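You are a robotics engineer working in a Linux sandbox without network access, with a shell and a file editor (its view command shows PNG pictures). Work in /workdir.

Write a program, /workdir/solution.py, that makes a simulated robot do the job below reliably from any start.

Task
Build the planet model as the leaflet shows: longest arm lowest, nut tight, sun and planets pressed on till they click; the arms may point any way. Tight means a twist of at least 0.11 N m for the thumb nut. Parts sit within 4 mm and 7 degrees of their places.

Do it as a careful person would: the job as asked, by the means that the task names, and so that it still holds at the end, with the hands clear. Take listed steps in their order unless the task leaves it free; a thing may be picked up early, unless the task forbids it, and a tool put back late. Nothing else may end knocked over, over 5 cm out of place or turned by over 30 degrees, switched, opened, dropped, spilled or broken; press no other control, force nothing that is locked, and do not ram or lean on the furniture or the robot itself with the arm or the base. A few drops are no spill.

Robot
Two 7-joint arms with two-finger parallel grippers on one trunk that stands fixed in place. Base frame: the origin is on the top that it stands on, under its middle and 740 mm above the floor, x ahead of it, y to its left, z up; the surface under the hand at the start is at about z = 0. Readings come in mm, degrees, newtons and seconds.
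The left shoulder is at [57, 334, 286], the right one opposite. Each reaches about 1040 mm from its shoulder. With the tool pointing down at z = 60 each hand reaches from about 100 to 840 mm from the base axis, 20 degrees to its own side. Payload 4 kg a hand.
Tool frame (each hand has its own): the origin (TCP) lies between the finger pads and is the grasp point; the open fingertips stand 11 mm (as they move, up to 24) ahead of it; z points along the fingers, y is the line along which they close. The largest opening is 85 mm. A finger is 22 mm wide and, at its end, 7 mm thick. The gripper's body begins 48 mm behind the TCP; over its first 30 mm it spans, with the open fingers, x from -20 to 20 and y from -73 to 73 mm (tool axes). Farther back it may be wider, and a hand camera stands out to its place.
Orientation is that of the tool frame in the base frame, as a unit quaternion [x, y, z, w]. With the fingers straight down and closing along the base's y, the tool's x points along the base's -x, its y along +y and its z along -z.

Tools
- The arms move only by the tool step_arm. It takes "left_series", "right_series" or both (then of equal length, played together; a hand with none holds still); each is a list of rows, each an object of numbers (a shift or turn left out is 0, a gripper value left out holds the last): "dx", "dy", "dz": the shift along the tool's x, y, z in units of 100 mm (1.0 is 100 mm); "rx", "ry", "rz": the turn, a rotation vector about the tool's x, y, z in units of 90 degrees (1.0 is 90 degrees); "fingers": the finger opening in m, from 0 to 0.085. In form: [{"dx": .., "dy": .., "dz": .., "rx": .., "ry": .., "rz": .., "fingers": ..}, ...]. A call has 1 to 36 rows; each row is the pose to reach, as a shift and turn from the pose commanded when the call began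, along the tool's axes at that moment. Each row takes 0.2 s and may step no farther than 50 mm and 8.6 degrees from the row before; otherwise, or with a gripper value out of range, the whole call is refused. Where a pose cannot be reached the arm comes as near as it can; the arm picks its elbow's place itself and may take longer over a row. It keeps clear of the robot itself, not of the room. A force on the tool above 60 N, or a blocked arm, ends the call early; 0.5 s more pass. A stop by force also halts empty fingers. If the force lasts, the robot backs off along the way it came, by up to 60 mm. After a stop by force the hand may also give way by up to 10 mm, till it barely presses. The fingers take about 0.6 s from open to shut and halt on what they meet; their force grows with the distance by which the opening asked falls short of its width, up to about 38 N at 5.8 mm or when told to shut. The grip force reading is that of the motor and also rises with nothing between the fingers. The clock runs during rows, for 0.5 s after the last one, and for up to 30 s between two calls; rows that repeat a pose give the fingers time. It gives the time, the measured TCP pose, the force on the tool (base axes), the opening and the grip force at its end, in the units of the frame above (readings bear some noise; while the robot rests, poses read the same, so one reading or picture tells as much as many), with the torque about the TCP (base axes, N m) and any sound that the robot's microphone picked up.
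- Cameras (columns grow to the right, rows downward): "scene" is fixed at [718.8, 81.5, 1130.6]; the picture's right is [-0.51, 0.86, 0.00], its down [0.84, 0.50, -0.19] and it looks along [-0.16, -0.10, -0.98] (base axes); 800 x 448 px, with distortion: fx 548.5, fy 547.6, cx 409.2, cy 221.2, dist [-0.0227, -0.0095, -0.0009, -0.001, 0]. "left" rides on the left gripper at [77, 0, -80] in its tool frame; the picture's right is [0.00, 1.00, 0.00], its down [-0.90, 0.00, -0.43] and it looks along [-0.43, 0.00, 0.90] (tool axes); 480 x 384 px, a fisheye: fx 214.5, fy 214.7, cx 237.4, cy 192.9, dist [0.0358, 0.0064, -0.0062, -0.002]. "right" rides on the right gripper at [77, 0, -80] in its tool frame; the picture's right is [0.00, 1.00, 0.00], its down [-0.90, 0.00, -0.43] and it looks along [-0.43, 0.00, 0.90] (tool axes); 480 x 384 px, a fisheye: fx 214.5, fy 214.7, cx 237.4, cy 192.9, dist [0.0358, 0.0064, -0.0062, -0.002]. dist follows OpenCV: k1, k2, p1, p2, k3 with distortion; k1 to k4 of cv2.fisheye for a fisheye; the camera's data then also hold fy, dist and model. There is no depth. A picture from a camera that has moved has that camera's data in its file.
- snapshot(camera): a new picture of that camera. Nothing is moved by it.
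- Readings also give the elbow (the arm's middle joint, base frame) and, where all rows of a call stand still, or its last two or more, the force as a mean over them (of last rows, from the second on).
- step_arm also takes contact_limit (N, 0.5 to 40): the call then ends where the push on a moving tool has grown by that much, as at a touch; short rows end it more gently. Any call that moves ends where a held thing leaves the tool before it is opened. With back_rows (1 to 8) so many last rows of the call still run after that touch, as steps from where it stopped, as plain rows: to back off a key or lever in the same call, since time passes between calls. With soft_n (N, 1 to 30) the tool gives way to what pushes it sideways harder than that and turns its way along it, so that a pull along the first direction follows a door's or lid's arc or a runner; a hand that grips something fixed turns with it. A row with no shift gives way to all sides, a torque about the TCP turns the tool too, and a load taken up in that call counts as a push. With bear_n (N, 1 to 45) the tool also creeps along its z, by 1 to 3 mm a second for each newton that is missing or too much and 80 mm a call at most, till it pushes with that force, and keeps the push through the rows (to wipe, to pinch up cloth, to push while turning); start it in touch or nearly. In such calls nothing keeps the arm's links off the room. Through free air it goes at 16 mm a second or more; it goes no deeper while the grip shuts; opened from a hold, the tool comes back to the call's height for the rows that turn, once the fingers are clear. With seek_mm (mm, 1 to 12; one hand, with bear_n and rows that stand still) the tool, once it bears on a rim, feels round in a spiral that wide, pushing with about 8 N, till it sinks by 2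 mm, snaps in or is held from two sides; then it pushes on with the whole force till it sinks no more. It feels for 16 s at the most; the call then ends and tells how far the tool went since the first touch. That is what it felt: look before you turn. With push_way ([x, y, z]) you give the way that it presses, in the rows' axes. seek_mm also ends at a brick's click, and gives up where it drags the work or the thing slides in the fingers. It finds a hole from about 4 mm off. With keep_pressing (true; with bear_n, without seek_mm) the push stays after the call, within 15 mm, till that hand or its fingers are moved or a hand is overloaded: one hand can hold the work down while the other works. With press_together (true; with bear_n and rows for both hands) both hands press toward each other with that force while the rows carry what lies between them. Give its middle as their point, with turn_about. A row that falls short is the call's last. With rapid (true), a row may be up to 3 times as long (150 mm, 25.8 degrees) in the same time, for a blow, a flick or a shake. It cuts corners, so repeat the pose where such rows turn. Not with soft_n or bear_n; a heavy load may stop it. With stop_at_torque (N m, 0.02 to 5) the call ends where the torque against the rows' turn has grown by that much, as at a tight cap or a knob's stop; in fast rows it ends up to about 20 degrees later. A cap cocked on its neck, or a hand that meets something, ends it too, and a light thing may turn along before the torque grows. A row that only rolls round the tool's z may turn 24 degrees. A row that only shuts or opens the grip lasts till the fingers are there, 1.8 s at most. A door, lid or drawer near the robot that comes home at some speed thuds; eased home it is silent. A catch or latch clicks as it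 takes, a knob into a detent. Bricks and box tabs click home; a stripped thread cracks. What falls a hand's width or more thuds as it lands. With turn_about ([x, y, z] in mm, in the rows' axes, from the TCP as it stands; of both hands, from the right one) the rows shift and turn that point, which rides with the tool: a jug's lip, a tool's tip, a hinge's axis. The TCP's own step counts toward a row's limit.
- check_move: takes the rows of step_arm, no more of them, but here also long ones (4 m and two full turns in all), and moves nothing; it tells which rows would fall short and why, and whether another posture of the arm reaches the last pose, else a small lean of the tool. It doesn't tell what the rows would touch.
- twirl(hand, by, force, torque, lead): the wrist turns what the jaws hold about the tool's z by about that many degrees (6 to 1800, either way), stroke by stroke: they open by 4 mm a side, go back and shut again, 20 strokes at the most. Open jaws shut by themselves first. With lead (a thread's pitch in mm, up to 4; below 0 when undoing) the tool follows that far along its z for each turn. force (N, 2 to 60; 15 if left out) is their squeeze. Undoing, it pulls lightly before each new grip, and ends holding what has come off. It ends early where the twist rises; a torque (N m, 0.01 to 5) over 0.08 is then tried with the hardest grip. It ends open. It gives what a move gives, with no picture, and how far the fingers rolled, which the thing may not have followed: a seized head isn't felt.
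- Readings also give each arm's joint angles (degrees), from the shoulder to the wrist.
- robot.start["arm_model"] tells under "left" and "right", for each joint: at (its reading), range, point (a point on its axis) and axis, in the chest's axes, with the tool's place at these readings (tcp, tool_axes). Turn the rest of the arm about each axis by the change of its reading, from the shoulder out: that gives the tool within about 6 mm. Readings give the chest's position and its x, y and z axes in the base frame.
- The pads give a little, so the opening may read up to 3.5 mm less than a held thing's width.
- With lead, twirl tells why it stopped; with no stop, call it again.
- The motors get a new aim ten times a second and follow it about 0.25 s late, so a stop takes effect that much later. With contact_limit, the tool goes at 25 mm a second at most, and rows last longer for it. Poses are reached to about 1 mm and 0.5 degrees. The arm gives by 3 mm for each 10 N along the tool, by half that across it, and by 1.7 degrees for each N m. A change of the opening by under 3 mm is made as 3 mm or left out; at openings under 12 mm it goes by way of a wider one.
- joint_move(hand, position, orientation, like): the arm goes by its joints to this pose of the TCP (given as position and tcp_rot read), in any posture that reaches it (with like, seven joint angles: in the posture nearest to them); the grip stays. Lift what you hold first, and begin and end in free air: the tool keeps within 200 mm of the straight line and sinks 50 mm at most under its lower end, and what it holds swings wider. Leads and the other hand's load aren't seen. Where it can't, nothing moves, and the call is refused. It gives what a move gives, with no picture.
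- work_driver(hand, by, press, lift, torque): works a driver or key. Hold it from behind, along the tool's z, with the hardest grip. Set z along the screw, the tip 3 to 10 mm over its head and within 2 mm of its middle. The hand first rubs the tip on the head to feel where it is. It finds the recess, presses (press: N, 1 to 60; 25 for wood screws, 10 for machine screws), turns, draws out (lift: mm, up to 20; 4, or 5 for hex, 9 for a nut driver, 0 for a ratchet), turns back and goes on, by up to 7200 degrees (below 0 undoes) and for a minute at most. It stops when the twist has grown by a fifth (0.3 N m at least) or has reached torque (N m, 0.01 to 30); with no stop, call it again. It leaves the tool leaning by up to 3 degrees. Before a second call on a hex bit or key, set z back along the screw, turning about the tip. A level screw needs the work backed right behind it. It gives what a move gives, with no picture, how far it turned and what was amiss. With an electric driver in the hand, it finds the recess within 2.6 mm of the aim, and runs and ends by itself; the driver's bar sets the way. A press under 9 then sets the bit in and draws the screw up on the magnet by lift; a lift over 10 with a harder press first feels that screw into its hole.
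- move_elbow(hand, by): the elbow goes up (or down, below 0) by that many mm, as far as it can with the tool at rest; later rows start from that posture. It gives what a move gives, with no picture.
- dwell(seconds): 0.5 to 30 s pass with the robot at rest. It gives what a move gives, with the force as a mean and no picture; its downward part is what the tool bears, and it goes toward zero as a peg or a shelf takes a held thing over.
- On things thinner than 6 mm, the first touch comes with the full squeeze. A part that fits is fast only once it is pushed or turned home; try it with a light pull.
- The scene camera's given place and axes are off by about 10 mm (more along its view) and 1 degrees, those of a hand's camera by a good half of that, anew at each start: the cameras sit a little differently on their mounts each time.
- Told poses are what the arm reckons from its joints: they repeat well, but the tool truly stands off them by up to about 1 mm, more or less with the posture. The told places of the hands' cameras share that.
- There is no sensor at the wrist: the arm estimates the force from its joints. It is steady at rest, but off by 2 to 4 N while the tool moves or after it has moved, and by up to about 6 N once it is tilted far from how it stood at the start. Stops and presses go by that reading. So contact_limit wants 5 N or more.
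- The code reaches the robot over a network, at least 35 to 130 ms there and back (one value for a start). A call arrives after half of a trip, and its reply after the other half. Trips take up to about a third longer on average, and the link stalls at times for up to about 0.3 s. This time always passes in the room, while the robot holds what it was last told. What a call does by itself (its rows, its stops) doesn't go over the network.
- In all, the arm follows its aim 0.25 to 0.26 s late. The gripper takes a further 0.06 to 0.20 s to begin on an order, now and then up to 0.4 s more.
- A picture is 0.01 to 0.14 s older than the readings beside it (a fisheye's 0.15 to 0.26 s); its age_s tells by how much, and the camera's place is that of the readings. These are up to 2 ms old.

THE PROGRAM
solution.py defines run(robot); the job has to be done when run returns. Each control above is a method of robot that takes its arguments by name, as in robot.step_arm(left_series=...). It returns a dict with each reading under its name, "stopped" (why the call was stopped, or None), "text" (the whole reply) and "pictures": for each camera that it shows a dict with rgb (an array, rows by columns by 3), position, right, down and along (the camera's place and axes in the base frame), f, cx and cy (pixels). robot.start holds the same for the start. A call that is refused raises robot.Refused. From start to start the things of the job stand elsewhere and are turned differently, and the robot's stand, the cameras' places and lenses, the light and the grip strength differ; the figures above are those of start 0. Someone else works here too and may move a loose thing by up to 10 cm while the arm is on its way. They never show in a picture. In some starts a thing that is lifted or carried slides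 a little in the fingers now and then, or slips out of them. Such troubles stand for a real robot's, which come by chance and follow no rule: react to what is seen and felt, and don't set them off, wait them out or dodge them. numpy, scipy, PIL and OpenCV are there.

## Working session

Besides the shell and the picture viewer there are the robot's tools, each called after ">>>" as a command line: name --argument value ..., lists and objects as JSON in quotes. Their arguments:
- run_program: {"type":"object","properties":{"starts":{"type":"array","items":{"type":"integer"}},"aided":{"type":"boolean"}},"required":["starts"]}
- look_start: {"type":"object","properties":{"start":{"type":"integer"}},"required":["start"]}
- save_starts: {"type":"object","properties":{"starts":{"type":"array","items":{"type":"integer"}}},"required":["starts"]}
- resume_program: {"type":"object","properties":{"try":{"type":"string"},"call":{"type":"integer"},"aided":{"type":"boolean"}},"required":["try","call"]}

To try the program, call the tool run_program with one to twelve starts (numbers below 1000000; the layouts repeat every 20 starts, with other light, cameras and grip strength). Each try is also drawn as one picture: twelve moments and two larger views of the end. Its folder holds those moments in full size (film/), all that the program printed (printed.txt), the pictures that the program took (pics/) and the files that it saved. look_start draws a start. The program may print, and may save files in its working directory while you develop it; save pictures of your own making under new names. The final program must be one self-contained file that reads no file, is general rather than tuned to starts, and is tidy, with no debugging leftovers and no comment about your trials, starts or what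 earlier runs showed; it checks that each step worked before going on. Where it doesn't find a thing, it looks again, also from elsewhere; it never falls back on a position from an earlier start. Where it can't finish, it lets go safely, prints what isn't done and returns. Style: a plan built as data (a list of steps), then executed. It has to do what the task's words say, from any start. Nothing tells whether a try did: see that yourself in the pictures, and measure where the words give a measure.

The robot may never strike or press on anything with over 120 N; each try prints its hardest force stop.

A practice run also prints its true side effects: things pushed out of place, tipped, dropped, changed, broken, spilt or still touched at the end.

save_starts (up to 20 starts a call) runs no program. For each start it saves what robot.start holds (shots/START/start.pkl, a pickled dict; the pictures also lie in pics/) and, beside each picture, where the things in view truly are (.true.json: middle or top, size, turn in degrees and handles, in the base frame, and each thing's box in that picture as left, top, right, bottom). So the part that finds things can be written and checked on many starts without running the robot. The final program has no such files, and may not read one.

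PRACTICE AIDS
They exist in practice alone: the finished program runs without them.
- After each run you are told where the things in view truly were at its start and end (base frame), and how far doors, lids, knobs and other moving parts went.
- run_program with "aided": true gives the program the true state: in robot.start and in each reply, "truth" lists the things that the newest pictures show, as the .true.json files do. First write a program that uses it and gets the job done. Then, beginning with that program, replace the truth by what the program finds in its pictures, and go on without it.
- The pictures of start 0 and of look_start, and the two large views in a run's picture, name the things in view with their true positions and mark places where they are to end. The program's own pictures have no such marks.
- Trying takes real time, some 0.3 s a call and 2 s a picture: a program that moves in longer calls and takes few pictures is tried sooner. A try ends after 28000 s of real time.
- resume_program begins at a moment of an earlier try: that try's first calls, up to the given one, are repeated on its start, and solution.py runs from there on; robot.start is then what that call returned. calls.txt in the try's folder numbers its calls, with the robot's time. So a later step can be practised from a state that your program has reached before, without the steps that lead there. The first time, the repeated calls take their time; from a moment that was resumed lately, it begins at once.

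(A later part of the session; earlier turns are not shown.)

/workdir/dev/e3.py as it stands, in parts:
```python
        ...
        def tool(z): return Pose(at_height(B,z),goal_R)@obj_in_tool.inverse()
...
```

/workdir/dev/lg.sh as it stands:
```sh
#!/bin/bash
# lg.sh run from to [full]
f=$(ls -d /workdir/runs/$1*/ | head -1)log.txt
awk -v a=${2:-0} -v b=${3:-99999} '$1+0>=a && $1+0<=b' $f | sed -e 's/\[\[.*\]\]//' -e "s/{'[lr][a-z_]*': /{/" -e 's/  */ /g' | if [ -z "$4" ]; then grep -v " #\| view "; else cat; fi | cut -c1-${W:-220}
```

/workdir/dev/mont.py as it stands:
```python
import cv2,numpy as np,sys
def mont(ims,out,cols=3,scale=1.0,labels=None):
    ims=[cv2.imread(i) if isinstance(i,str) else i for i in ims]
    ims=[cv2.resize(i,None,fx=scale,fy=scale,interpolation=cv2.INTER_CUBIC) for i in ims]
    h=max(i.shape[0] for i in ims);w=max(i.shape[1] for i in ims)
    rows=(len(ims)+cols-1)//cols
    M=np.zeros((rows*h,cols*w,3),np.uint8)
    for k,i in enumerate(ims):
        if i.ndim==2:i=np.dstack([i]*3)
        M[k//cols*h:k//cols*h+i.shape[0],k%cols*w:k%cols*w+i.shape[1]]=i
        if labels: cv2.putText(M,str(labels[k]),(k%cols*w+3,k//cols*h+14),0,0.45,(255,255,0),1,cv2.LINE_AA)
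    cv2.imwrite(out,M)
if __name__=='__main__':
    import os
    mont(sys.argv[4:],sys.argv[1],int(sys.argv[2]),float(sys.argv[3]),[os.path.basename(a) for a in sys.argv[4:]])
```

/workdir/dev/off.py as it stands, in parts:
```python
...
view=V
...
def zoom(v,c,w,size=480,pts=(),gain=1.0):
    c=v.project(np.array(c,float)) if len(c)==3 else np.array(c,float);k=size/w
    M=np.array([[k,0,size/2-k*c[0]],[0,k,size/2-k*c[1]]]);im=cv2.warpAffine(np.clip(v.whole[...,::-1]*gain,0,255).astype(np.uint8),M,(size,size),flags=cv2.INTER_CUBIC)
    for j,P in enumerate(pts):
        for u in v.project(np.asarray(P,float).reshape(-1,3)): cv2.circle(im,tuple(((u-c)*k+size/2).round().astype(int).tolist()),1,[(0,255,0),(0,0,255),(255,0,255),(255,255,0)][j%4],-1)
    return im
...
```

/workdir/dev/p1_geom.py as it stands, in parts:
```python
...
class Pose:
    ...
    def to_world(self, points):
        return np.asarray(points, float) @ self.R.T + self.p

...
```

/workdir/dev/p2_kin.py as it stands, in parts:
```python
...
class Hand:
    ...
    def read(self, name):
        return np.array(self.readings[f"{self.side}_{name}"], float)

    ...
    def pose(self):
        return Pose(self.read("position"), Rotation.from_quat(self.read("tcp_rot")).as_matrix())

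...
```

```bash
cd /workdir/dev; cat p6_model.py
```

```text
# ---------------------------------------------------------------- the model's parts, and finding them

HUB_RADIUS, HUB_HEIGHT, BAR_WIDTH = 25.0, 9.1, 12.0
GRIP_PITCHES = (0, -10, 10, -20, 20, -32, 32, -45, 45, 60)
PLAN_STEP = 1.5
CLEAR_CONTRAST = (0.35, 0.15, 0.2)


class Plan:
    """The table and the board seen from above, at several heights over them, without the things that are known."""

    def __init__(self, views, room, known, middle, reach):
        self.views = [view.without(np.concatenate([known, room.leaflet_filling()])) for view in views]
        self.bench, middle = room.bench, room.bench.to_local(middle)[:2]
        self.low = np.maximum(middle - reach, np.maximum(room.table[0], -room.board[:2] - 260) - 30)
        self.grid = plan_grid(room.bench, self.low, np.minimum(middle + reach, room.table[1] + 30), PLAN_STEP, 0.0)
        self.grid[..., 2] = room.floor_height(self.grid)
        local = room.bench.to_local(self.grid)[..., :2]
        off_board = (np.abs(local) - room.board[:2]).max(-1)
        self.likely = ((local > room.table[0]) & (local < room.table[1])).all(-1) * np.interp(off_board, (140, 200), (1.0, 0.6))
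        self.free, self.pictures = (room.wall_distance(self.grid) > 0).astype(np.uint8), {}

    def pixels(self, points):
        return (self.bench.to_local(points)[..., :2] - self.low)[..., ::-1] / PLAN_STEP

    def tones(self, height):
        if height not in self.pictures:
            self.pictures[height] = plan_picture(self.views, self.grid + UP * height, 330)
        return np.where(self.free[..., None], self.pictures[height], np.float32("nan"))

    def peaks(self, score, least, apart):
        """The places where a score is at its highest, best first."""
        score = disc(score, 0, 0.2 * apart) * self.likely
        highest = score == ndimage.maximum_filter(score, 2 * int(apart / PLAN_STEP) + 1)
        cells = np.argwhere(highest & (score > least))
        return sorted(((score[tuple(cell)], self.grid[tuple(cell)]) for cell in cells), key=lambda peak: -peak[0])

    def pegs(self):
        """Small things that stand on the mat, as balls."""
        tones = self.tones(4)
        middle, round_it = seen_mean(tones, 0, 2), seen_mean(tones, 6.5, 9.5)
        score = contrast(middle, round_it) * np.isfinite(middle[..., 0]) * disc(likeness(tones, (-0.15, 0, 0), (0.5, 0.08, 0.08)), 6.5, 9.5) ** 3
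        return np.reshape([[*(spot + UP * 4), 4.0] for _, spot in self.peaks(score, 0.4, 6) if spot[2] > 0], (-1, 4))

    def take_out(self, part):
        for ball in part.filling():
            cv2.circle(self.free, self.pixels(ball[:3]).round().astype(int).tolist(), round(ball[3] / PLAN_STEP + 1), 0, -1)


def disc(image, inner, outer):
    return ring_mean(image, inner / PLAN_STEP, outer / PLAN_STEP)


def seen_mean(tones, inner, outer):
    seen = disc(np.isfinite(tones).astype(np.float32), inner, outer)
    return disc(np.nan_to_num(tones), inner, outer) / np.where(seen > 0.4, seen, np.float32("nan"))


def contrast(a, b):
    """From 0 for equal tones towards 1 for clearly different ones."""
    return np.tanh(np.nan_to_num(np.linalg.norm((a - b) / CLEAR_CONTRAST, axis=-1), nan=0.6))


def ring_filling(radius, size, count):
    return np.column_stack([circle(np.zeros(3), UP, radius, count)[0], np.full(count, size)])


def seen_share(views, points, tone, spread):
    """How much these points have a tone in the views, and the share of them that is visible."""
    tones = np.concatenate([view.tones(points(view.eye)) for view in views])
    visible = np.isfinite(tones[:, 0])
    return likeness(tones, tone, spread).sum() / max(visible.sum(), 1), visible.mean()


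class Part:
    """A piece of the model. Its frame lies in the middle of its body, with z along its hole."""

    hole, leeway, least_sure = 0.0, (4, 4, 3, 0.01, 0.01, 0.01), 0.27
    leeway_in_hand = (0.5, 0.15, 0.7, 0.01, 0.01, 0.01)

    def __init__(self, name, radius, half_height, tone, spread):
        self.name, self.radius, self.half_height, self.tone, self.spread = name, radius, half_height, tone, spread
        self.balls, self.depth = np.array([[0, 0, 0, radius]]), min(half_height - 1.5, 9.0)
        self.pose = self.last_seen = self.holder = self.grip = self.taken = self.width = None
        self.mounted = self.clicked = self.stood_upright = False
        self.not_at, self.poor_grips = [], []

    def filling(self, pose=None):
        """Balls (x, y, z, radius) that fill the part."""
        return np.column_stack([(pose or self.pose).to_world(self.balls[:, :3]), self.balls[:, 3]])

    def colour(self, views, pose):
        """How much of the part's colour is at a pose, and how much of that place the views show."""
        return seen_share(views, lambda eye: circle(pose.p, eye - pose.p, 0.55 * self.radius, 16)[0], self.tone, self.spread)

    def match(self, plan):
        """How much each place of the plan has this part's colour and hole, and differs from all that is round it."""
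        tones = plan.tones(min((9, 13, 24), key=lambda height: abs(height - self.half_height * (2 if self.hole else 1))))
        body = (self.hole and self.hole + 1.5, 0.8 * self.radius)
        inside, near = seen_mean(tones, *body), seen_mean(tones, 0, 2)
        shifts = circle(np.zeros(3), UP, (self.radius + 3.5) / PLAN_STEP, 12)[0][:, :2].round().astype(int)
        apart = np.sort([contrast(np.roll(near, shift, (0, 1)), inside) for shift in shifts], 0)[1:4].mean(0)
        blurred = 0.85 * likeness(tones, 0.65 * np.array(self.tone), self.spread) * (self.radius < 10)
        score = disc(np.maximum(likeness(tones, self.tone, self.spread), blurred), *body) * apart
        return score * np.clip(0.6 + 0.6 * np.nan_to_num(inside - near)[..., 0], 0.6, 1) if self.hole else score

    def candidates(self, plan):
        return [(score, Pose(spot + UP * self.half_height)) for score, spot in plan.peaks(self.match(plan), 0.2, self.radius)]

    def ways_to_lie(self, pose):
        return [pose]

    def fit_once(self, views, pose, reaches):
        return fit_pose(views, self.outline, pose, self.leeway, reaches)

    def fit(self, views, pose):
        """The part's pose from its outline, beginning with each way in which it may lie there."""
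        best, chosen = 0.0, pose
        for guess in self.ways_to_lie(pose):
            fitted, quality = self.fit_once(views, guess, (6, 4, 2.5))
            if quality > best + 0.02:
                best, chosen = quality, fitted
            if best > 0.85:
                break
        return self.fit_once(views, chosen, (2.5, 1.5))

    def search(self, plan):
        """The likeliest pose in a plan, or None."""
        sure, chosen = self.least_sure, None
        candidates = [entry for entry in self.candidates(plan) if all(norm(entry[1].p - spot) > 10 for spot in self.not_at)]
        for score, rough in candidates[:4]:
            if score > sure:
                pose, quality = self.fit(best_views(plan.views, rough.p, 3), rough)
                if score * quality > sure:
                    sure, chosen = score * quality, pose
        return chosen

    def fit_in_hand(self, view):
        """Correct how the part sits between the fingers: near where it was taken, unless it has slid."""
        guess, spread = view.tool @ Pose(self.taken, self.grip.R), np.r_[self.leeway_in_hand, 30 / self.radius]
        pose, quality = fit_pose([view], self.outline, guess, spread, (5, 3, 2, 1.5), view.tool.R)
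        if quality < 0.55 or norm(pose.p - guess.p) > 1.3:
            tries = [fit_pose([view], self.outline, guess.shifted(view.tool.R[:, 2] * slid), spread * (2.5, 1, 4, 1, 1, 1, 1),
                              (7, 4, 2.5, 1.5), view.tool.R) for slid in (0, 5)]
            pose, quality = max(tries + [(pose, quality - 0.03)], key=lambda entry: entry[1])
            if quality > 0.3:
                self.taken = view.tool.to_local(pose.p)
        if quality > 0.3:
            self.grip = view.tool.inverse() @ pose
        return quality

    def hole_axes(self):
        return [self.pose.R[:, 2]]

    def grips(self):
        """Ways to take the part as (cost, the tool's pose, width): across its hole, and as nearly along it as can be."""
        for axis in self.hole_axes():
            for yaw, pitch in itertools.product([*range(0, 360, 15), bearing(axis), bearing(-axis)], GRIP_PITCHES):
                R = tool_axes(yaw, pitch)
                left_over = angle_between(axis, -R[:, 2]) + 60 * abs(axis @ R[:, 1])
                for depth, offset in itertools.product(sorted({self.depth, min(self.depth, 3.5)}), (0, -3, 3, -6, 6)):
                    tcp = self.pose.p - R @ [offset, 0, tip_reach(2 * self.radius) - depth]
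                    cost = left_over + 0.25 * abs(pitch) + 0.25 * offset ** 2 + 1.5 * (self.depth - depth)
                    yield cost, Pose(tcp, R), 2 * self.radius


class Ball(Part):
    """The socket opens towards -z."""

    def __init__(self, name, radius, tone, spread, socket=2.3, pin_depth=6.0):
        super().__init__(name, radius, radius - 0.3, tone, spread)
        self.body, self.socket, self.pin_depth = radius, socket, pin_depth

    @property
    def rise(self):
        """How high the mounted ball's middle is over the top of its pin."""
        return self.half_height - self.pin_depth

    def outline(self, eye):
        return sphere_outline(np.zeros(3), self.radius, eye)

    def find_socket(self, views, middle):
        """The direction from the ball's middle to a dark spot of the socket's size, or None where none is seen."""
        number = np.arange(1500) + 0.5
        height, angle = 1 - number / 750, number * math.pi * (3 - math.sqrt(5))
        directions = np.column_stack([np.sqrt(1 - height ** 2) * np.cos(angle), np.sqrt(1 - height ** 2) * np.sin(angle), height])
        apart = np.arccos(np.clip(directions @ directions.T, -1, 1)) * self.body / self.socket
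        spot, round_it, points = apart < 0.75, (apart > 1.3) & (apart < 2.0), middle + self.body * directions
        darkness, weights = np.zeros(len(points)), np.full(len(points), 0.05)
        for view in views:
            facing = (unit(view.eye - points) * directions).sum(1)
            light = tone_of(sample(view.whole if self.holder else view.rgb, view.project(points)))[:, 0]
            seen = np.isfinite(light) & (facing > 0.25)
            inside, outside = (area @ np.where(seen, light, 0) / np.maximum(area @ seen.astype(float), 1) for area in (spot, round_it))
            weight = facing.clip(0) ** 2 * (spot @ seen.astype(float) > 0.7 * spot.sum(1))
            darkness, weights = darkness + weight * (outside - inside), weights + weight
        darkness /= weights
        if darkness.max() < (0.75 if self.holder else 0.4):
            return None
        return unit(((darkness - 0.7 * darkness.max()).clip(0) * (apart[darkness.argmax()] < 1.5)) @ directions)


class RingedBall(Ball):
    """Saturn: the radius is that of the ring."""

    leeway = (4, 4, 3, 10, 10, 0.01)

    def __init__(self, name, radius, tone, spread):
        super().__init__(name, radius, tone, spread)
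        self.body, self.half_height = 12.0, 11.7
        self.balls = np.concatenate([[[0, 0, 0, self.body]], ring_filling(radius - 2.5, 2.5, 24)])

    def outline(self, eye):
        rim = arc(np.zeros(3), UP, self.radius, eye, 180 if abs(unit(eye)[2]) > 0.65 else 135, 48)
        return joined(rim, arc(np.zeros(3), eye, self.body, UP * eye[2] + 1e-3, 75, 16))

    def ways_to_lie(self, pose):
        return [pose] + [Pose(pose.p, turn(25 * heading(angle))) for angle in range(0, 360, 60)]


class Ring(Part):
    hole, leeway, least_sure = 4.5, (4, 4, 3, 12, 12, 12), 0.13
    leeway_in_hand = (0.6, 0.15, 0.8, 0.5, 4, 0.01)

    def __init__(self, name, radius, half_height, tone, spread):
        super().__init__(name, radius, half_height, tone, spread)
        self.balls = ring_filling(radius - half_height + 1, half_height, 10)

    def outline(self, eye):
        return drum_outline(self.radius, self.half_height, self.hole, eye)

    def ways_to_lie(self, pose):
        leaning = [Pose(pose.p + UP * 2, turn(30 * heading(angle))) for angle in range(0, 360, 45)]
        on_edge = [Pose(pose.p + UP * (self.radius - self.half_height), turn(90 * heading(angle))) for angle in range(0, 180, 30)]
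        return [pose] + leaning + on_edge

    def fit_once(self, views, pose, reaches):
        """The fit counts for less where the hole would have to show dark and doesn't."""
        pose, quality = super().fit_once(views, pose, reaches)
        dark = []
        for view in views:
            facing = unit(pose.to_local(view.eye))[2]
            face = pose.to_world(UP * math.copysign(self.half_height, facing))
            hole, rim = (view.tones(circle(face, pose.R[:, 2], radius, 12)[0])[:, 0].mean() for radius in (2, 7.5))
            dark.append(np.clip((rim - hole) / 0.4, 0, 1) if abs(facing) > 0.4 else 0.6)
        return pose, quality * (0.5 + 0.5 * np.mean(np.nan_to_num(dark, nan=0.6)))

    def hole_axes(self):
        return [axis for axis in (self.pose.R[:, 2], -self.pose.R[:, 2]) if axis[2] > -0.3]


class Arm(Part):
    """The bar runs along x; at its end the riser carries the pin for the planet."""

    hole, leeway, least_sure = 4.5, (4, 4, 4, 8, 8, 4), 0.18
    leeway_in_hand = (0.7, 0.5, 1.0, 2, 5, 2)

    def __init__(self, name, level, reach, tone, spread):
        super().__init__(name, HUB_RADIUS, HUB_HEIGHT / 2, (0.1, 0.25, -0.76), (0.7, 0.08, 0.15))
        self.reach, self.bar_tone, self.bar_spread = reach, tone, spread
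        self.seat = FIRST_SEAT + (level + 0.5) * HUB_HEIGHT
        self.pin = np.array([reach, 0, PIN_TOP - self.seat])
        bar = [(x, y, 0, 3) for x in np.arange(reach + 3, HUB_RADIUS, -5) for y in (-3, 3)]
        riser = [(reach, 0, z, 3) for z in np.arange(self.pin[2] - 3, 3, -4)]
        self.balls = np.concatenate([ring_filling(20.5, 4.5, 22), ring_filling(12, 4.5, 10), bar, riser])

    def bar_outline(self, eye, start):
        end = self.reach + 5
        return joined(*(line((start, y, z), (end, y, z), int(min(end - start, 100) / 3))
                        for y in (-6, 6) for z in [-2.5 if eye[1] * y > 36 else 2.5]))

    def outline(self, eye):
        return joined(drum_outline(HUB_RADIUS - 0.25, self.half_height - 0.3, self.hole, eye), self.bar_outline(eye, HUB_RADIUS + 3))

    def pin_outline(self, eye):
        """The pin, the riser and the bar's end, counted from the pin's top."""
        foot, cap, root = -UP * 6, -UP * 2, -UP * min(self.pin[2] - 4, 50)
        points, directions = self.bar_outline(eye + self.pin, max(HUB_RADIUS + 3, self.reach - 30))
        return joined(rod_outline(root, foot, 3, eye, int(norm(root - foot) / 3)), rod_outline(foot + UP, cap, 2, eye, 4),
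                      arc(cap, eye - cap, 2, UP, 80, 12), (points - self.pin, directions))

    def bar_colour(self, views, pose):
        bar = pose.to_world(line((HUB_RADIUS + 3, 0, 2.5), (self.reach + 4, 0, 2.5), 30)[0])
        return seen_share(views, lambda eye: bar, self.bar_tone, self.bar_spread)

    def ways_to_lie(self, pose):
        return [pose] + [Pose(at_height(pose.p, height), turn(14 * heading(angle)) @ pose.R)
                         for height in (11, 19) for angle in range(0, 360, 90)]

    def bar_scores(self, tones_at, hub):
        """For each whole degree of heading, how much a bar of this arm's colour stands out there."""
        lines = np.array([[(x, y, 0) for x in np.linspace(HUB_RADIUS + 4, self.reach + 4, 30)] for y in (-3, 3, -10, 10)])
        seen = tones_at(hub + np.array([lines @ turn(UP * angle).T for angle in range(360)]))
        edges = likeness(seen[:, :2], self.bar_tone, self.bar_spread) * contrast(seen[:, :2], seen[:, 2:]) ** 2
        return np.sqrt(edges.mean(-1).prod(1))

    def candidates(self, plan):
        """Brass hubs, each with the headings in which this arm's bar may leave it."""
        tones, found = seen_mean(plan.tones(9), 0, 1), []
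        for score, spot in plan.peaks(self.match(plan), 0.25, HUB_RADIUS):
            bar = self.bar_scores(lambda points: sample(tones, plan.pixels(points)), spot)
            for angle in np.flatnonzero((bar == ndimage.maximum_filter1d(bar, 31, mode="wrap")) & (bar > 0.15)):
                found.append((score * bar[angle], Pose(spot + UP * self.half_height, turn(UP * angle))))
        return sorted(found, key=lambda entry: -entry[0])

    def grips(self):
        """By the bar with the camera over the hub, or by the hub's rim; the tool follows the arm's tilt if it can."""
        tilt = rotvec_of(turn_onto(self.pose.R[:, 2], UP))
        post = self.pose.to_world(line((0, 0, 0), UP * (POST_TOP - self.seat), 25)[0])
        places = [(abs(x - 47) / 2, (x, 0, 0), 180, BAR_WIDTH) for x in (47, 40, 55, 70) if x < self.reach - 24]
        places += [(self.reach / 4 + abs(yaw) / 15, (0, 0, 0), yaw, 2 * HUB_RADIUS) for yaw in range(-180, 180, 15)]
        leans = [(level, 0) for level in (0, 0.5, 1)[:1 + 2 * (norm(tilt) > 2)]] + [(0, pitch) for pitch in (12, -12, 24, -24)]
        for (cost, place, yaw, width), (level, pitch), depth in itertools.product(places, leans, (3.5, 2.5, 1.5)):
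            R = turn(level * tilt) @ self.pose.R @ tool_axes(yaw, pitch)
            tip = self.pose.to_world(place) + self.pose.R[:, 2] * (11 * math.sin(math.radians(abs(pitch))) - depth)
            tool, boxes = Pose(tip - R[:, 2] * tip_reach(width), R), gripper_boxes(width)
            meets_post = box_distance(tool.to_local(post)[:, None], boxes[:, :3], boxes[:, 3:]).min() < 7.5
            yield cost + level * norm(tilt) + 1.5 * abs(pitch) + 8 * (3.5 - depth) + 60 * meets_post, tool, width


def model_parts():
    """All parts by name, the easiest to tell first."""
    planets = {  # radius, its pin's distance from the post, tone, spread of the tone
        "Neptune": (10.3, 205, (-0.1, 0.14, 0.68), (0.7, 0.15, 0.2)),
        "Uranus": (10.3, 181, (0.1, -0.64, 0.0), (0.7, 0.2, 0.12)),
        "Saturn": (19.8, 150, (0.2, 0.21, -0.68), (0.7, 0.08, 0.2)),
        "Jupiter": (15.3, 116, (0.1, 0.53, -0.47), (0.7, 0.12, 0.15)),
        "Mars": (7.8, 92, (-0.2, 0.83, -0.08), (0.7, 0.25, 0.15)),
        "Earth": (9.3, 73, (-0.15, -0.44, 0.35), (0.7, 0.2, 0.4)),
        "Venus": (8.6, 54, (0.55, 0.07, -0.04), (0.45, 0.08, 0.1)),
        "Mercury": (7.3, 36, (-0.55, 0.31, -0.24), (0.5, 0.08, 0.11))}
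    parts = [Arm(f"{name} arm", level, *planet[1:]) for level, (name, planet) in enumerate(planets.items())]
    parts += [Ball("sun", 24.0, (0.1, 0.35, -1.05), (0.7, 0.18, 0.25), socket=4.0, pin_depth=13.0)]
    parts += [(RingedBall if name == "Saturn" else Ball)(name, planet[0], *planet[2:]) for name, planet in planets.items()]
    parts[-1:-1] = [Ring("collar", 10.8, 6.0, (-0.05, 0.24, -0.68), (0.7, 0.08, 0.16)),
                    Ring("nut", 13.6, 7.0, (-0.7, 0.03, 0.02), (0.5, 0.07, 0.08))]
    return {part.name: part for part in parts}
```

```bash
cd /workdir/dev; cat p4_view.py p5_room.py; cat off.py; cat sub.py
```

```text
# ---------------------------------------------------------------- pictures

def tone_of(rgb):
    """Log brightness, redness and blueness; shade changes only the first."""
    logs = np.log(rgb + 6.0)
    return np.stack([logs.mean(-1), logs[..., 0] - logs[..., 1], logs[..., 2] - logs[..., 1]], -1)


def sample(image, pixels):
    flat = np.clip(pixels, -9, 9999).reshape(-1, pixels.shape[-2], 2).astype(np.float32)
    values = cv2.remap(image, flat, None, cv2.INTER_LINEAR, borderValue=(np.nan,) * 3)
    return values.reshape(pixels.shape[:-1] + image.shape[2:])


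class View:
    """A picture of a hand's camera, with the gripper and the lens's dark corners blanked out."""

    thin_lines = False

    def __init__(self, hand, picture):
        u, _, vt = np.linalg.svd(np.column_stack([picture["right"], picture["down"], picture["along"]]))
        self.hand, self.gap, self.told = hand, hand.gap, Pose(picture["position"], u @ vt)
        hand.tool_from_camera = hand.tool_from_camera or self.told.inverse() @ hand.pose
        self.tool = self.told @ hand.tool_from_camera
        self.focal, self.middle = np.array([picture["f"], picture["fy"]]), np.array([picture["cx"], picture["cy"]])
        self.bend = np.r_[picture["dist"][::-1], 1.0]
        self.whole = np.asarray(picture["rgb"], np.float32)
        hidden = np.ones(self.whole.shape[:2], np.uint8)
        cv2.circle(hidden, tuple(self.middle.round().astype(int).tolist()), int(1.08 * self.focal[0]), 0, -1)
        for box in box_points(gripper_boxes(hand.gap)[:9]):
            cv2.fillConvexPoly(hidden, cv2.convexHull(self.project(self.tool.to_world(box)).round().astype(np.int32)), 1)
        self.rgb = np.where(hidden[..., None] > 0, np.float32("nan"), self.whole)

    def camera(self, mount_error=None):
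        error = self.hand.mount_error if mount_error is None else mount_error
        return self.told @ Pose(error[:3], turn(error[3:]))

    @property
    def eye(self):
        return self.camera().p

    def project(self, points, mount_error=None):
        q = self.camera(mount_error).to_local(points)
        off = np.hypot(q[..., 0], q[..., 1]) + 1e-9
        angle = np.minimum(np.arctan2(off, q[..., 2]), 1.5)
        return q[..., :2] * (angle * np.polyval(self.bend, angle ** 2) / off)[..., None] * self.focal + self.middle

    def rays(self, pixels):
        m = (np.asarray(pixels, float) - self.middle) / self.focal
        bent = angle = np.hypot(m[..., 0], m[..., 1]) + 1e-9
        for _ in range(6):
            angle = bent / np.polyval(self.bend, angle ** 2)
        return np.concatenate([m * (np.sin(angle) / bent)[..., None], np.cos(angle)[..., None]], -1) @ self.camera().R.T

    def tones(self, points):
        """The tone seen at each point against that of the board's mat; NaN where it is hidden."""
        return tone_of(sample(self.rgb, self.project(points))) - self.hand.mat_tone

    def variant(self, **changes):
        twin = copy.copy(self)
        vars(twin).update(changes)
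        return twin

    def without(self, balls):
        """The view with what these balls (x, y, z, radius) cover blanked out."""
        hidden = np.zeros(self.rgb.shape[:2], np.uint8)
        local = self.camera().to_local(balls[:, :3])
        balls, local = balls[local[:, 2] > 10], local[local[:, 2] > 10]
        radii = 1.1 * self.focal[0] * balls[:, 3] / np.linalg.norm(local, axis=1) + 1
        for pixel, radius in zip(self.project(balls[:, :3]).round().astype(int).tolist(), radii.round().astype(int).tolist()):
            cv2.circle(hidden, pixel, radius, 1, -1)
        return self.variant(rgb=np.where(hidden[..., None] > 0, np.float32("nan"), self.rgb))

    def trace(self, points, directions, reach):
        """For each point of an outline the clearest edge (or thin light line) within reach pixels across it."""
        pixels = self.project(points)
        along = unit(self.project(points + 0.1 * directions) - pixels)
        normals = np.stack([-along[:, 1], along[:, 0]], -1)
        steps = np.arange(-reach - 2, reach + 2.01, 0.25)
        strips = pixels[:, None] + steps[:, None] * normals[:, None]
        colours = sum(sample(self.rgb, strips + shift * along[:, None]) for shift in (-0.8, 0, 0.8)) / 3
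        slope = ndimage.gaussian_filter1d(colours, 2.4, axis=1, order=2 if self.thin_lines else 1, truncate=3)
        strength = -16 * slope[..., :2].sum(-1) if self.thin_lines else 4 * np.linalg.norm(slope, axis=-1)
        strength = np.nan_to_num(strength)[:, 7:-7]
        before, peak, after = strength[:, :-2], strength[:, 1:-1], strength[:, 2:]
        merit = peak * ((peak > before) & (peak >= after) & (before * after > 0)) / (1 + (steps[8:-8] / reach) ** 2)
        rows, best = np.arange(len(points)), merit.argmax(1)
        a, b, c = before[rows, best], peak[rows, best], after[rows, best]
        offset = steps[8:-8][best] + 0.25 * np.clip((a - c) / (2 * (a - 2 * b + c) - 1e-6), -1, 1)
        weight = np.clip((merit[rows, best] - 2.5) / 10, 0, 1)
        return pixels + offset[:, None] * normals, normals, np.where(np.isnan(colours[:, len(steps) // 2, 0]), np.nan, weight)


def fit_outline(views, outline, guess, spread, reaches=(5, 3, 2)):
    """Adjust the numbers that outline(numbers, view) depends on till it lies on the edges in all views.

    Returns them and the share of the visible outline that met an edge."""
    numbers = guess = np.array(guess, float)

    def misses(trial):
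        return np.concatenate([((view.project(outline(trial, view)[0]) - pixels) * normals).sum(1)
                               for view, (pixels, normals, _) in zip(views, traces)])

    for reach in reaches:
        traces = [view.trace(*outline(numbers, view), reach) for view in views]
        weight = np.concatenate([trace[2] for trace in traces])
        visible, weight = ~np.isnan(weight), np.nan_to_num(weight)
        for softness in (0.5 * reach, 0.3 * reach, 0.2 * reach):
            miss = misses(numbers)
            J = np.column_stack([(misses(numbers + 0.02 * step) - miss) / 0.02 for step in np.eye(len(guess))])
            trust = weight / (1 + (miss / softness) ** 2)
            prior = 1 / np.square(spread) * np.ones(len(guess))
            numbers = numbers - np.linalg.solve(J.T @ (J * trust[:, None]) + np.diag(prior),
                                                J.T @ (trust * miss) + prior * (numbers - guess))
    met = np.sqrt(weight) / (1 + (misses(numbers) / 0.9) ** 4)
    return numbers, met.sum() / max(visible.sum(), 0.4 * len(visible))


def fit_pose(views, outline, pose, spread, reaches=(5, 3, 2), axes=np.eye(3)):
    """Shift and turn a pose along these axes till its outline fits; outline(eye) is in the pose's own frame.

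    A seventh spread tells by how many per cent the outline may seem too large or too small."""
    shapes = {view: outline(pose.to_local(view.eye)) for view in views}

    def moved(numbers):
        return Pose(pose.p + axes @ numbers[:3], turn(axes @ numbers[3:6]) @ pose.R)

    def placed(numbers, view):
        trial = moved(numbers)
        return trial.to_world(shapes[view][0] * (1 + numbers[6:].sum() / 100)), shapes[view][1] @ trial.R.T

    numbers, quality = fit_outline(views, placed, np.zeros(len(spread)), spread, reaches)
    return moved(numbers), quality


def best_views(views, point, count):
    """The views that show a point most steeply and from nearest."""
    around = circle(point, UP, 10, 8)[0]
    merit = [unit(view.eye - point)[2] ** 4 / norm(view.eye - point) * np.isfinite(view.tones(around)).mean() ** 2 for view in views]
    return [views[i] for i in np.argsort(merit)[::-1][:count] if merit[i] >= 0.15 * max(merit)]


def plan_grid(frame, low, high, step, z):
    """Points of a level grid in a frame; the first index runs along its x."""
    x, y = np.meshgrid(np.arange(low[0], high[0], step), np.arange(low[1], high[1], step), indexing="ij")
    return frame.to_world(np.stack([x, y, np.full_like(x, z, float)], -1))


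def plan_picture(views, grid, reach=450.0):
    """The tones on a level grid, mostly from the views that look down on it steeply and from near by."""
    tones, weights = np.zeros(grid.shape, np.float32), np.zeros(grid.shape[:2], np.float32)
    for view in views:
        near = np.abs(grid[..., :2] - view.eye[:2]).max(-1) < reach
        window = np.ix_(near.any(1), near.any(0))
        if near.any():
            seen, sight = view.tones(grid[window]), view.eye - grid[window]
            weight = (unit(sight)[..., 2] ** 10 / np.square(sight).sum(-1)) * np.isfinite(seen[..., 0])
            tones[window] += np.nan_to_num(seen) * weight[..., None]
            weights[window] += weight
    return tones / np.where(weights > 0, weights, np.nan)[..., None]


def likeness(tones, tone, spread):
    """1 where the tones are this one, falling to 0; 0 where nothing was seen."""
    return np.nan_to_num(np.exp(-0.5 * np.square((tones - tone) / spread).sum(-1) ** 2 / 4)).astype(np.float32)


def ring_mean(image, inner, outer):
    """The mean over a ring (radii in pixels) about each pixel."""
    span = np.arange(-math.ceil(outer), math.ceil(outer) + 1)
    radius = np.hypot(span[:, None], span)
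    kernel = (np.clip(outer + 0.5 - radius, 0, 1) - (np.clip(inner + 0.5 - radius, 0, 1) if inner else 0)).astype(np.float32)
    return cv2.filter2D(image, -1, kernel / kernel.sum(), borderType=cv2.BORDER_CONSTANT)

# ---------------------------------------------------------------- the room: table, board, leaflet

WOOD, WOOD_SPREAD = (0.1, 0.25, -0.31), (0.35, 0.06, 0.08)
BOARD_TOP, BOARD_RIM = 8.0, 7.0
LEAFLET_WIDTH, LEAFLET_LENGTH, LEAFLET_LEAN = 430.0, 305.0, 30.0
DIAL_RADIUS, DIAL_TOP, DIAL_RINGS = 85.0, 25.8, (57.4, 78.2)
FIRST_SEAT, POST_TOP, PIN_TOP = 28.0, 140.0, 116.0


def find_dial(views):
    """The middle of the dial, which is darker and bluer than the mat and has a brass boss; or None."""
    best, middle = 0.45, None
    for view in views:
        grid = plan_grid(Pose(at_height(view.eye, 0)), (-650, -650), (650, 650), 4, DIAL_TOP)
        tones = view.tones(grid)
        seen = (~np.isnan(tones)).astype(np.float32)
        boss, face, mat = (ring_mean(np.nan_to_num(tones), *ring) / np.maximum(ring_mean(seen, *ring), 0.3)
                           for ring in ((0, 6), (8, 20), (24, 29)))
        score = np.clip([(face - mat)[..., 2] / 0.25, (mat - face)[..., 0] / 0.25, (mat - boss)[..., 2] / 0.75], 0, 1.2)
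        score = score.prod(0) ** (1 / 2) * unit(view.eye - grid)[..., 2] ** 0.5 * ring_mean(seen, 0, 20)[..., 0]
        if score.max() > best:
            best, middle = score.max(), grid.reshape(-1, 3)[score.argmax()]
    return middle if middle is None else at_height(middle, 0)


def balance_colours(hand, views, dial):
    """Take the mat round the dial as the measure for a camera's brightness and colour cast."""
    ring = joined(*(circle(dial + UP * BOARD_TOP, UP, radius, 90) for radius in (105, 115, 125)))[0]
    tones = np.concatenate([view.tones(ring) for view in views])
    if np.isfinite(tones[:, 0]).sum() > 60:
        hand.mat_tone = hand.mat_tone + np.nanmedian(tones, 0)


def dial_rings(middle):
    return joined(*(circle(middle + UP * DIAL_TOP, UP, radius, 72) for radius in DIAL_RINGS))


def fit_dial(views, middle, rise=0.01):
    """The dial's middle from its two gold rings, and how well they fit."""
    views = [view.variant(thin_lines=True) for view in views]
    return fit_outline(views, lambda p, view: dial_rings(p), middle, (20, 20, rise), (5, 4, 3, 2))


def find_pad(views, side):
    """Where the root of the light strip on a pad's side is, and the pixel at which it is seen."""
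    view = views[0]
    root = Pose(view.tool.to_world([11, side * (view.gap / 2 + 3.9), tip_reach(view.gap) - 38.0]), view.tool.R)
    grid = plan_grid(root @ Pose((0, 0, 0), [[0, 0, 1], [1, 0, 0], [0, 1, 0]]), (-14, -12), (14, 32), 0.1, 0)
    light = np.nan_to_num(sample(np.min([view.whole for view in views], 0), view.project(grid))).mean(-1)
    across_strip, along_strip = np.gradient(cv2.GaussianBlur(light, (0, 0), 3))
    long_edges = cv2.blur(across_strip, (180, 1), anchor=(0, 0))
    score = np.roll(long_edges, 26, 0).clip(0) * np.roll(-long_edges, -26, 0).clip(0) * cv2.blur(along_strip, (1, 36)).clip(0)
    score[:40] = score[-40:] = score[:, 240:] = 0
    return root.p, view.project(grid.reshape(-1, 3)[score.argmax()])


def fit_mount(hand, views):
    """Find how a camera sits on its mount, so that its views of the dial and the pads agree; returns the middle."""
    sightings = []
    for view in views:
        rough = find_dial([view])
        if rough is not None:
            middle, quality = fit_dial([view], rough, rise=20)
            if quality > 0.5:
                sightings.append((view, view.camera().to_local(middle + UP * DIAL_TOP)))
    if len(sightings) < 3:
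        raise Trouble(f"the {hand.side} camera does not see the dial well enough")

    def disagreement(numbers, pads):
        dial = [view.camera(numbers[:6]).to_world(local) - [*numbers[6:], DIAL_TOP] for view, local in sightings]
        pixels = [views[0].project(root, numbers[:6]) - pixel for root, pixel in pads]
        return np.r_[np.ravel(np.divide(dial, (0.35, 0.35, 0.8))), np.ravel(pixels) / 0.25, numbers[:6] / (5, 5, 9, 0.6, 0.6, 0.6)]

    numbers = np.zeros(8)
    for sides in ((), (1, -1), (1, -1)):
        numbers = least_squares(disagreement, numbers, loss="soft_l1", f_scale=2, args=([find_pad(views, side) for side in sides],)).x
        hand.mount_error = numbers[:6]
    return at_height(numbers[6:], 0)


class Room:
    """The fixed things. The bench frame lies under the board's middle, x away from the robot, y along the board."""

    def __init__(self, views, dial, columns):
        self.columns = np.array(columns)
        self.find_board(views, dial)
        grid = plan_grid(self.bench, (-600, -900), (400, 900), 2.5, 0.0)
        self.find_table(self.bench.to_local(grid), likeness(plan_picture(views, grid), WOOD, WOOD_SPREAD))
        self.find_leaflet(views)

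    def find_board(self, views, dial):
        grid = plan_grid(Pose(dial), (-650, -650), (650, 650), 2.5, BOARD_TOP)
        mat = (cv2.blur(likeness(plan_picture(views, grid), (0, 0, 0), (0.3, 0.06, 0.06)), (3, 3)) > 0.5).astype(np.uint8)
        _, labels = cv2.connectedComponents(cv2.morphologyEx(mat, cv2.MORPH_OPEN, np.ones((5, 5), np.uint8)))
        near = np.linalg.norm(grid - dial, axis=-1) < DIAL_RADIUS + 45
        touching = np.bincount(labels[near & (labels > 0)])
        if not touching.any():
            raise Trouble("the board is not to be seen")
        points = grid[np.isin(labels, np.flatnonzero(touching > 0.1 * touching.max()))][:, :2]
        middle, size, angle = cv2.minAreaRect(points.astype(np.float32))
        front = heading(angle + (90 if size[0] > size[1] else 0))
        self.bench = Pose(at_height(middle, 0), turn(UP * bearing(front * np.sign(front[:2] @ middle))))
        self.board = np.array([min(size) / 2 + BOARD_RIM + 1, max(size) / 2 + BOARD_RIM + 1, BOARD_TOP])

    def find_table(self, grid, wood):
        """How far the wooden top was seen to go; walls may stand beyond its ends."""
        wooden = cv2.morphologyEx((wood > 0.5).astype(np.uint8), cv2.MORPH_OPEN, np.ones((9, 9), np.uint8))
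        _, labels = cv2.connectedComponents(wooden)
        beside = (np.abs(grid[..., :2]) < self.board[:2] + 30).all(-1) & (labels > 0)
        points = grid[np.isin(labels, labels[beside])][:, :2]
        self.table = np.array([np.minimum(points.min(0, initial=0), -self.board[:2]),
                               np.maximum(points.max(0, initial=0), self.board[:2])])
        columns = self.bench.to_local(self.columns)[:, 1]
        self.walls = min(self.table[0, 1], columns.min() - 200), max(self.table[1, 1], columns.max() + 100)

    def find_leaflet(self, views):
        """The leaflet's lower edge: a straight stretch of paper of its width, with wood before and beside it."""
        best, width = -np.inf, int(LEAFLET_WIDTH / 2.5)
        for angle in np.arange(-12, 12.1, 1.5):
            frame = self.bench @ Pose((-self.board[0], 0, 0), turn(UP * angle))
            grid = plan_grid(frame, (-220, -520), (30, 520), 2.5, 0.0)
            tones = plan_picture(views, grid)
            paper = likeness(tones, (0.1, 0.06, -0.05), (0.6, 0.08, 0.09)) - likeness(tones, WOOD, WOOD_SPREAD)
            inside, longer = cv2.blur(paper, (width, 5)), cv2.blur(paper, (width + 40, 5))
            beside = (longer * (width + 40) - inside * width) / 40
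            score = (inside - 0.4 * beside)[:-5] - inside[5:]
            if score.max() > best:
                row, column = np.unravel_index(score.argmax(), score.shape)
                best, self.leaflet = score.max(), Pose(grid[row + 3, column], frame.R @ turn([0, -LEAFLET_LEAN, 0]))

    def leaflet_filling(self):
        spots = itertools.product(np.arange(-LEAFLET_WIDTH / 2 + 6, LEAFLET_WIDTH / 2, 11), np.arange(6, LEAFLET_LENGTH, 11))
        points = self.leaflet.to_world([(0, y, z) for y, z in spots])
        return np.column_stack([points, np.full(len(points), 8.0)])

    def floor_height(self, points, margin=0.0):
        return BOARD_TOP * (np.abs(self.bench.to_local(points)[..., :2]) < self.board[:2] + margin).all(-1)

    def floor_distance(self, points):
        return np.minimum(points[..., 2], box_distance(self.bench.to_local(points), -self.board, self.board))

    def wall_distance(self, points):
        """The distance to the leaflet, the walls and the robot's own columns."""
        along = self.bench.to_local(points)[..., 1]
        sheet = box_distance(self.leaflet.to_local(points), np.array([-250, -LEAFLET_WIDTH / 2, -40]),
                             np.array([0, LEAFLET_WIDTH / 2, LEAFLET_LENGTH]))
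        column = np.linalg.norm(points[..., None, :2] - self.columns[:, :2], axis=-1).min(-1) - 62
        return np.minimum.reduce([sheet, along - self.walls[0], self.walls[1] - along,
                                  np.maximum(column, points[..., 2] - 350)])
# offline harness
import pickle,json,glob,sys,os,time
import numpy as np;sys.path.insert(0,"/workdir/dev")
for f in sorted(glob.glob('/workdir/dev/p[0-9]*_*.py')): exec(compile(open(f).read(),f,'exec'))
from mont import mont
MAT=np.array([4.55,-0.07,0.02])
class FH:
    def __init__(s,side): s.side=side;s.mount_error=np.zeros(6);s.mat_tone=MAT;s.tool_from_camera=None
def mkview(h,pic,p,q,gap):
    h.pose=Pose(p,Rotation.from_quat(q).as_matrix());h.gap=gap;return View(h,pic)
def startviews(s):
    S=pickle.load(open(f'/workdir/shots/{s}/start.pkl','rb'))
    return [mkview(FH(x),S['pictures'][x],S[x+'_position'],S[x+'_tcp_rot'],85) for x in('left','right')],json.load(open(f'/workdir/shots/{s}/pics/000_scene.true.json'))['things']
def untone(t):
    t=np.nan_to_num(t+MAT,nan=0);g=t[...,0]-(t[...,1]+t[...,2])/3
    return np.clip(np.exp(np.stack([g+t[...,2],g,g+t[...,1]],-1))-6,0,255).astype(np.uint8)
def roompic(room,views,step=2.5):
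    grid=plan_grid(room.bench,(-500,-750),(350,750),step,4);im=untone(plan_picture(views,grid)).copy()
    px=lambda P:tuple(((room.bench.to_local(P)[[1,0]]+[750,500])/step).round().astype(int).tolist())
    B=room.bench.to_world
    cv2.rectangle(im,px(B(-room.board)),px(B(room.board)),(0,255,0));cv2.rectangle(im,px(B([*room.table[0],0])),px(B([*room.table[1],0])),(255,0,0))
    cv2.line(im,px(room.leaflet.to_world([0,-215,0])),px(room.leaflet.to_world([0,215,0])),(0,0,255))
    return im,px
def load(f):
    p=pickle.load(open(f,'rb'))
    if isinstance(p,dict) and 'rgb' in p and np.ndim(p['rgb'])<3: p['rgb']=cv2.imdecode(p['rgb'],1)
    return p
def state(d,k):
    class U(pickle.Unpickler):
        def persistent_load(s,n): return globals()[n]
    return U(open(glob.glob(f'/workdir/runs/{d}*/state{k}.pkl')[0],'rb')).load()
def V(d,n):
    f=glob.glob(f'/workdir/runs/{d}*/v{n:03d}.pkl')[0];v=oneview(f);v.n=n;p=load(f);v.post=p.get('post');v.parts=model_parts()
    for k,(pose,holder,grip,mounted) in p.get('parts',{}).items():
        q=v.parts[k];q.pose=pose and Pose(*pose);q.holder=holder;q.grip=grip and Pose(*grip);q.mounted=mounted
    return v
view=V
def runviews(d,tags=None,final=True):
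    d=glob.glob(f'/workdir/runs/{d}')[0];H={x:FH(x) for x in('left','right')};V=[]
    for f in sorted(glob.glob(d+'/v*.pkl')):
        p=load(f);h=H[p['side']];h.mount_error=p['mount'];h.mat_tone=p['mat']
        if tags and not any(p['tag'].startswith(t) for t in tags): continue
        v=mkview(h,p,p['tcp'],p['quat'],p['gap']);v.tag=p['tag'];v.truth=p['truth'];v.n=int(f[-7:-4]);v.gap=p['gap'];V.append(v)
    return V,H
def oneview(f,mount=None,side='left'):
    p=load(f);h=FH(p.get('side',side));h.mount_error=np.array(p['mount'] if mount is None else mount);h.mat_tone=p.get('mat',MAT)
    v=mkview(h,p,p['tcp'],p['quat'],p['gap']);v.tag=p.get('tag');v.truth=p['truth'];v.gap=p['gap'];return v
def zoom(v,c,w,size=480,pts=(),gain=1.0):
    c=v.project(np.array(c,float)) if len(c)==3 else np.array(c,float);k=size/w
    M=np.array([[k,0,size/2-k*c[0]],[0,k,size/2-k*c[1]]]);im=cv2.warpAffine(np.clip(v.whole[...,::-1]*gain,0,255).astype(np.uint8),M,(size,size),flags=cv2.INTER_CUBIC)
    for j,P in enumerate(pts):
        for u in v.project(np.asarray(P,float).reshape(-1,3)): cv2.circle(im,tuple(((u-c)*k+size/2).round().astype(int).tolist()),1,[(0,255,0),(0,0,255),(255,0,255),(255,255,0)][j%4],-1)
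    return im
XR=np.array([2.54,-5.43,-13.13,0.25,0.28,-0.1]);XL=np.array([-1.46,4.22,9.54,0.73,-0.41,-0.86])
def rundir(s): return os.path.basename(sorted(glob.glob(f'/workdir/runs/02[012]_start{s}'))[0])
def truths(V):
    T={}
    for v in V:
        for t in v.truth or []:
            n=t['name']
            if 'arm' in n: n='arm%d'%round(t['size'][0]) if 'size' in t else n
            T[n]=t
    return T
np.set_printoptions(suppress=True,linewidth=200)
def layout(s):
    C=load('/workdir/dev/cals.pkl');V,H=runviews(rundir(s))
    for x in H: H[x].mount_error=C[s,x][0]
    post=(C[s,'left'][1]+C[s,'right'][1])/2;f=f'/tmp/room{s}.pkl'
    room=Room.__new__(Room);vars(room).update(load(f)[0])
    return V,room,post,truths(V)
ARMLEN={236:'Neptune',212:'Uranus',181:'Saturn',147:'Jupiter',123:'Mars',104:'Earth',85:'Venus',67:'Mercury'}
def truepos(T):
    out={}
    for k,t in T.items():
        c=np.array(t['centre'])
        if k.startswith('arm'):
            L=int(k[3:]);p=c-(L/2-25)*heading(t['yaw']);p[2]=c[2]-t['size'][2]/2;out[ARMLEN[L]+' arm']=(p,t['yaw'],t['tilt'])
        elif 'ball' in k: out[k.split()[1].capitalize()]=(c,t['yaw'],t['tilt'])
        elif 'collar' in k: out['collar']=(c,t['yaw'],t['tilt'])
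        else: out[k]=(c,t['yaw'],t['tilt'])
    return out

def dialballs(post):
    g=[(x,y,DIAL_TOP-6,8) for x in range(-80,81,8) for y in range(-80,81,8) if x*x+y*y<80**2]+[(0,0,z,5) for z in range(28,141,4)]
    return np.array(g,float)+[*post,0]

def at_view(d,k,n):
    """builder of step k with the part states of view n"""
    b=state(d,k);p=load(glob.glob(f'/workdir/runs/{d}*/v{n:03d}.pkl')[0]);H={h.side:h for h in b.hands}
    for name,(pose,holder,grip,mounted) in p['parts'].items():
        q=b.parts[name];q.pose=pose and Pose(*pose);q.holder=H.get(holder);q.grip=grip and Pose(*grip);q.mounted=mounted
    h=H[p['side']];h.readings[h.side+'_position']=p['tcp'];h.readings[h.side+'_tcp_rot']=p['quat'];h.readings[h.side+'_finger_gap']=p['gap'];h.aim=h.pose;b.post=p['post']
    return b
def why(b,hand,pose):
    q=hand.links.solve(pose)
    if q is None: return 'noIK'
    L=hand.links.middle_line(q)
    return 'q%s slack%.0f wall%.0f low%.0f other%.0f'%(q.round(),hand.links.slack(q)-3,b.room.wall_distance(L[:-4]).min()-75,L[:-4,2].min()-90,np.linalg.norm(L[:,None]-b.resting[b.other(hand)][1],axis=-1).min()-180)
def sub(f,*pairs):
    f='/workdir/dev/'+f;s=open(f).read()
    for a,b in pairs:
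        assert s.count(a)==1,(f,a,s.count(a))
        s=s.replace(a,b)
    open(f,'w').write(s)
def between(f,a,b,new):
    f='/workdir/dev/'+f;s=open(f).read();assert s.count(a)==1,(f,a,s.count(a));i=s.index(a);j=s.index(b,i+1) if b else len(s)
    open(f,'w').write(s[:i]+new+s[j:])
```

```bash
cd /workdir/dev; for s in 1 3 9 14; do echo == $s; ./lg.sh 032_start$s | grep "find_socket sun" | head -8 | cut -c1-100; done
cat > t.py <<'E'
exec(open('off.py').read())
ims=[]
for d,ns in (('032_start3',(184,189,194,199)),):
  for n in ns:
    v=view(d,n);s=v.parts['sun']
    c=v.tool.to_world([62,0,-39]);ims.append(zoom(v,c,220,400))
for d,n in (('032_start3',180),('032_start3',190),('032_start3',191),('032_start3',175)):
    v=view(d,n);s=v.parts['sun'];ims.append(zoom(v,s.pose.p if n!=175 else v.tool.to_world([62,0,-15]),140,400))
cv2.imwrite('/tmp/m.png',np.vstack([np.hstack(ims[:4]),np.hstack(ims[4:])]))
E
python3 t.py && echo ok
```

```text
== 1
2053 = find_socket sun [v192 v193] -> None (0.0s)
2087 = find_socket sun [v196] -> [ 0.16 -0.92 0.35] (0.0s)
2129 = find_socket sun [v197 v198] -> None (0.0s)
2168 = find_socket sun [v201] -> [0.16 0.89 0.42] (0.0s)
2201 = find_socket sun [v202 v203] -> None (0.0s)
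2232 = find_socket sun [v206] -> [0.16 0.89 0.42] (0.0s)
2266 = find_socket sun [v207 v208] -> [-0.6 -0.73 0.32] (0.0s)
2312 = find_socket sun [v211] -> [ 0.26 -0.95 0.16] (0.0s)
== 3
1826 = find_socket sun [v180 v181] -> None (0.0s)
1860 = find_socket sun [v184] -> None (0.0s)
1904 = find_socket sun [v185 v186] -> None (0.0s)
1941 = find_socket sun [v189] -> None (0.0s)
1967 = find_socket sun [v190 v191] -> [-0.02 -0.93 0.36] (0.0s)
1994 = find_socket sun [v194] -> None (0.0s)
2028 = find_socket sun [v195 v196] -> None (0.0s)
2072 = find_socket sun [v199] -> None (0.0s)
== 9
3082 = find_socket sun [v254 v255] -> None (0.0s)
3113 = find_socket sun [v258] -> None (0.0s)
3168 = find_socket sun [v259 v260] -> None (0.0s)
3202 = find_socket sun [v263] -> None (0.0s)
3237 = find_socket sun [v264 v265] -> None (0.0s)
3274 = find_socket sun [v268] -> None (0.0s)
3308 = find_socket sun [v269 v270] -> [-0.07 -0.41 0.91] (0.0s)
3349 = find_socket sun [v273] -> None (0.0s)
== 14
3303 = find_socket sun [v296 v297] -> None (0.0s)
3334 = find_socket sun [v300] -> None (0.0s)
3388 = find_socket sun [v301 v302] -> None (0.0s)
3420 = find_socket sun [v305] -> [0.17 0.83 0.53] (0.0s)
3453 = find_socket sun [v306 v307] -> None (0.0s)
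3485 = find_socket sun [v310] -> [0.33 0.88 0.33] (0.0s)
3514 = find_socket sun [v311 v312] -> None (0.0s)
3547 = find_socket sun [v315] -> [0.11 0.87 0.48] (0.0s)
ok
```

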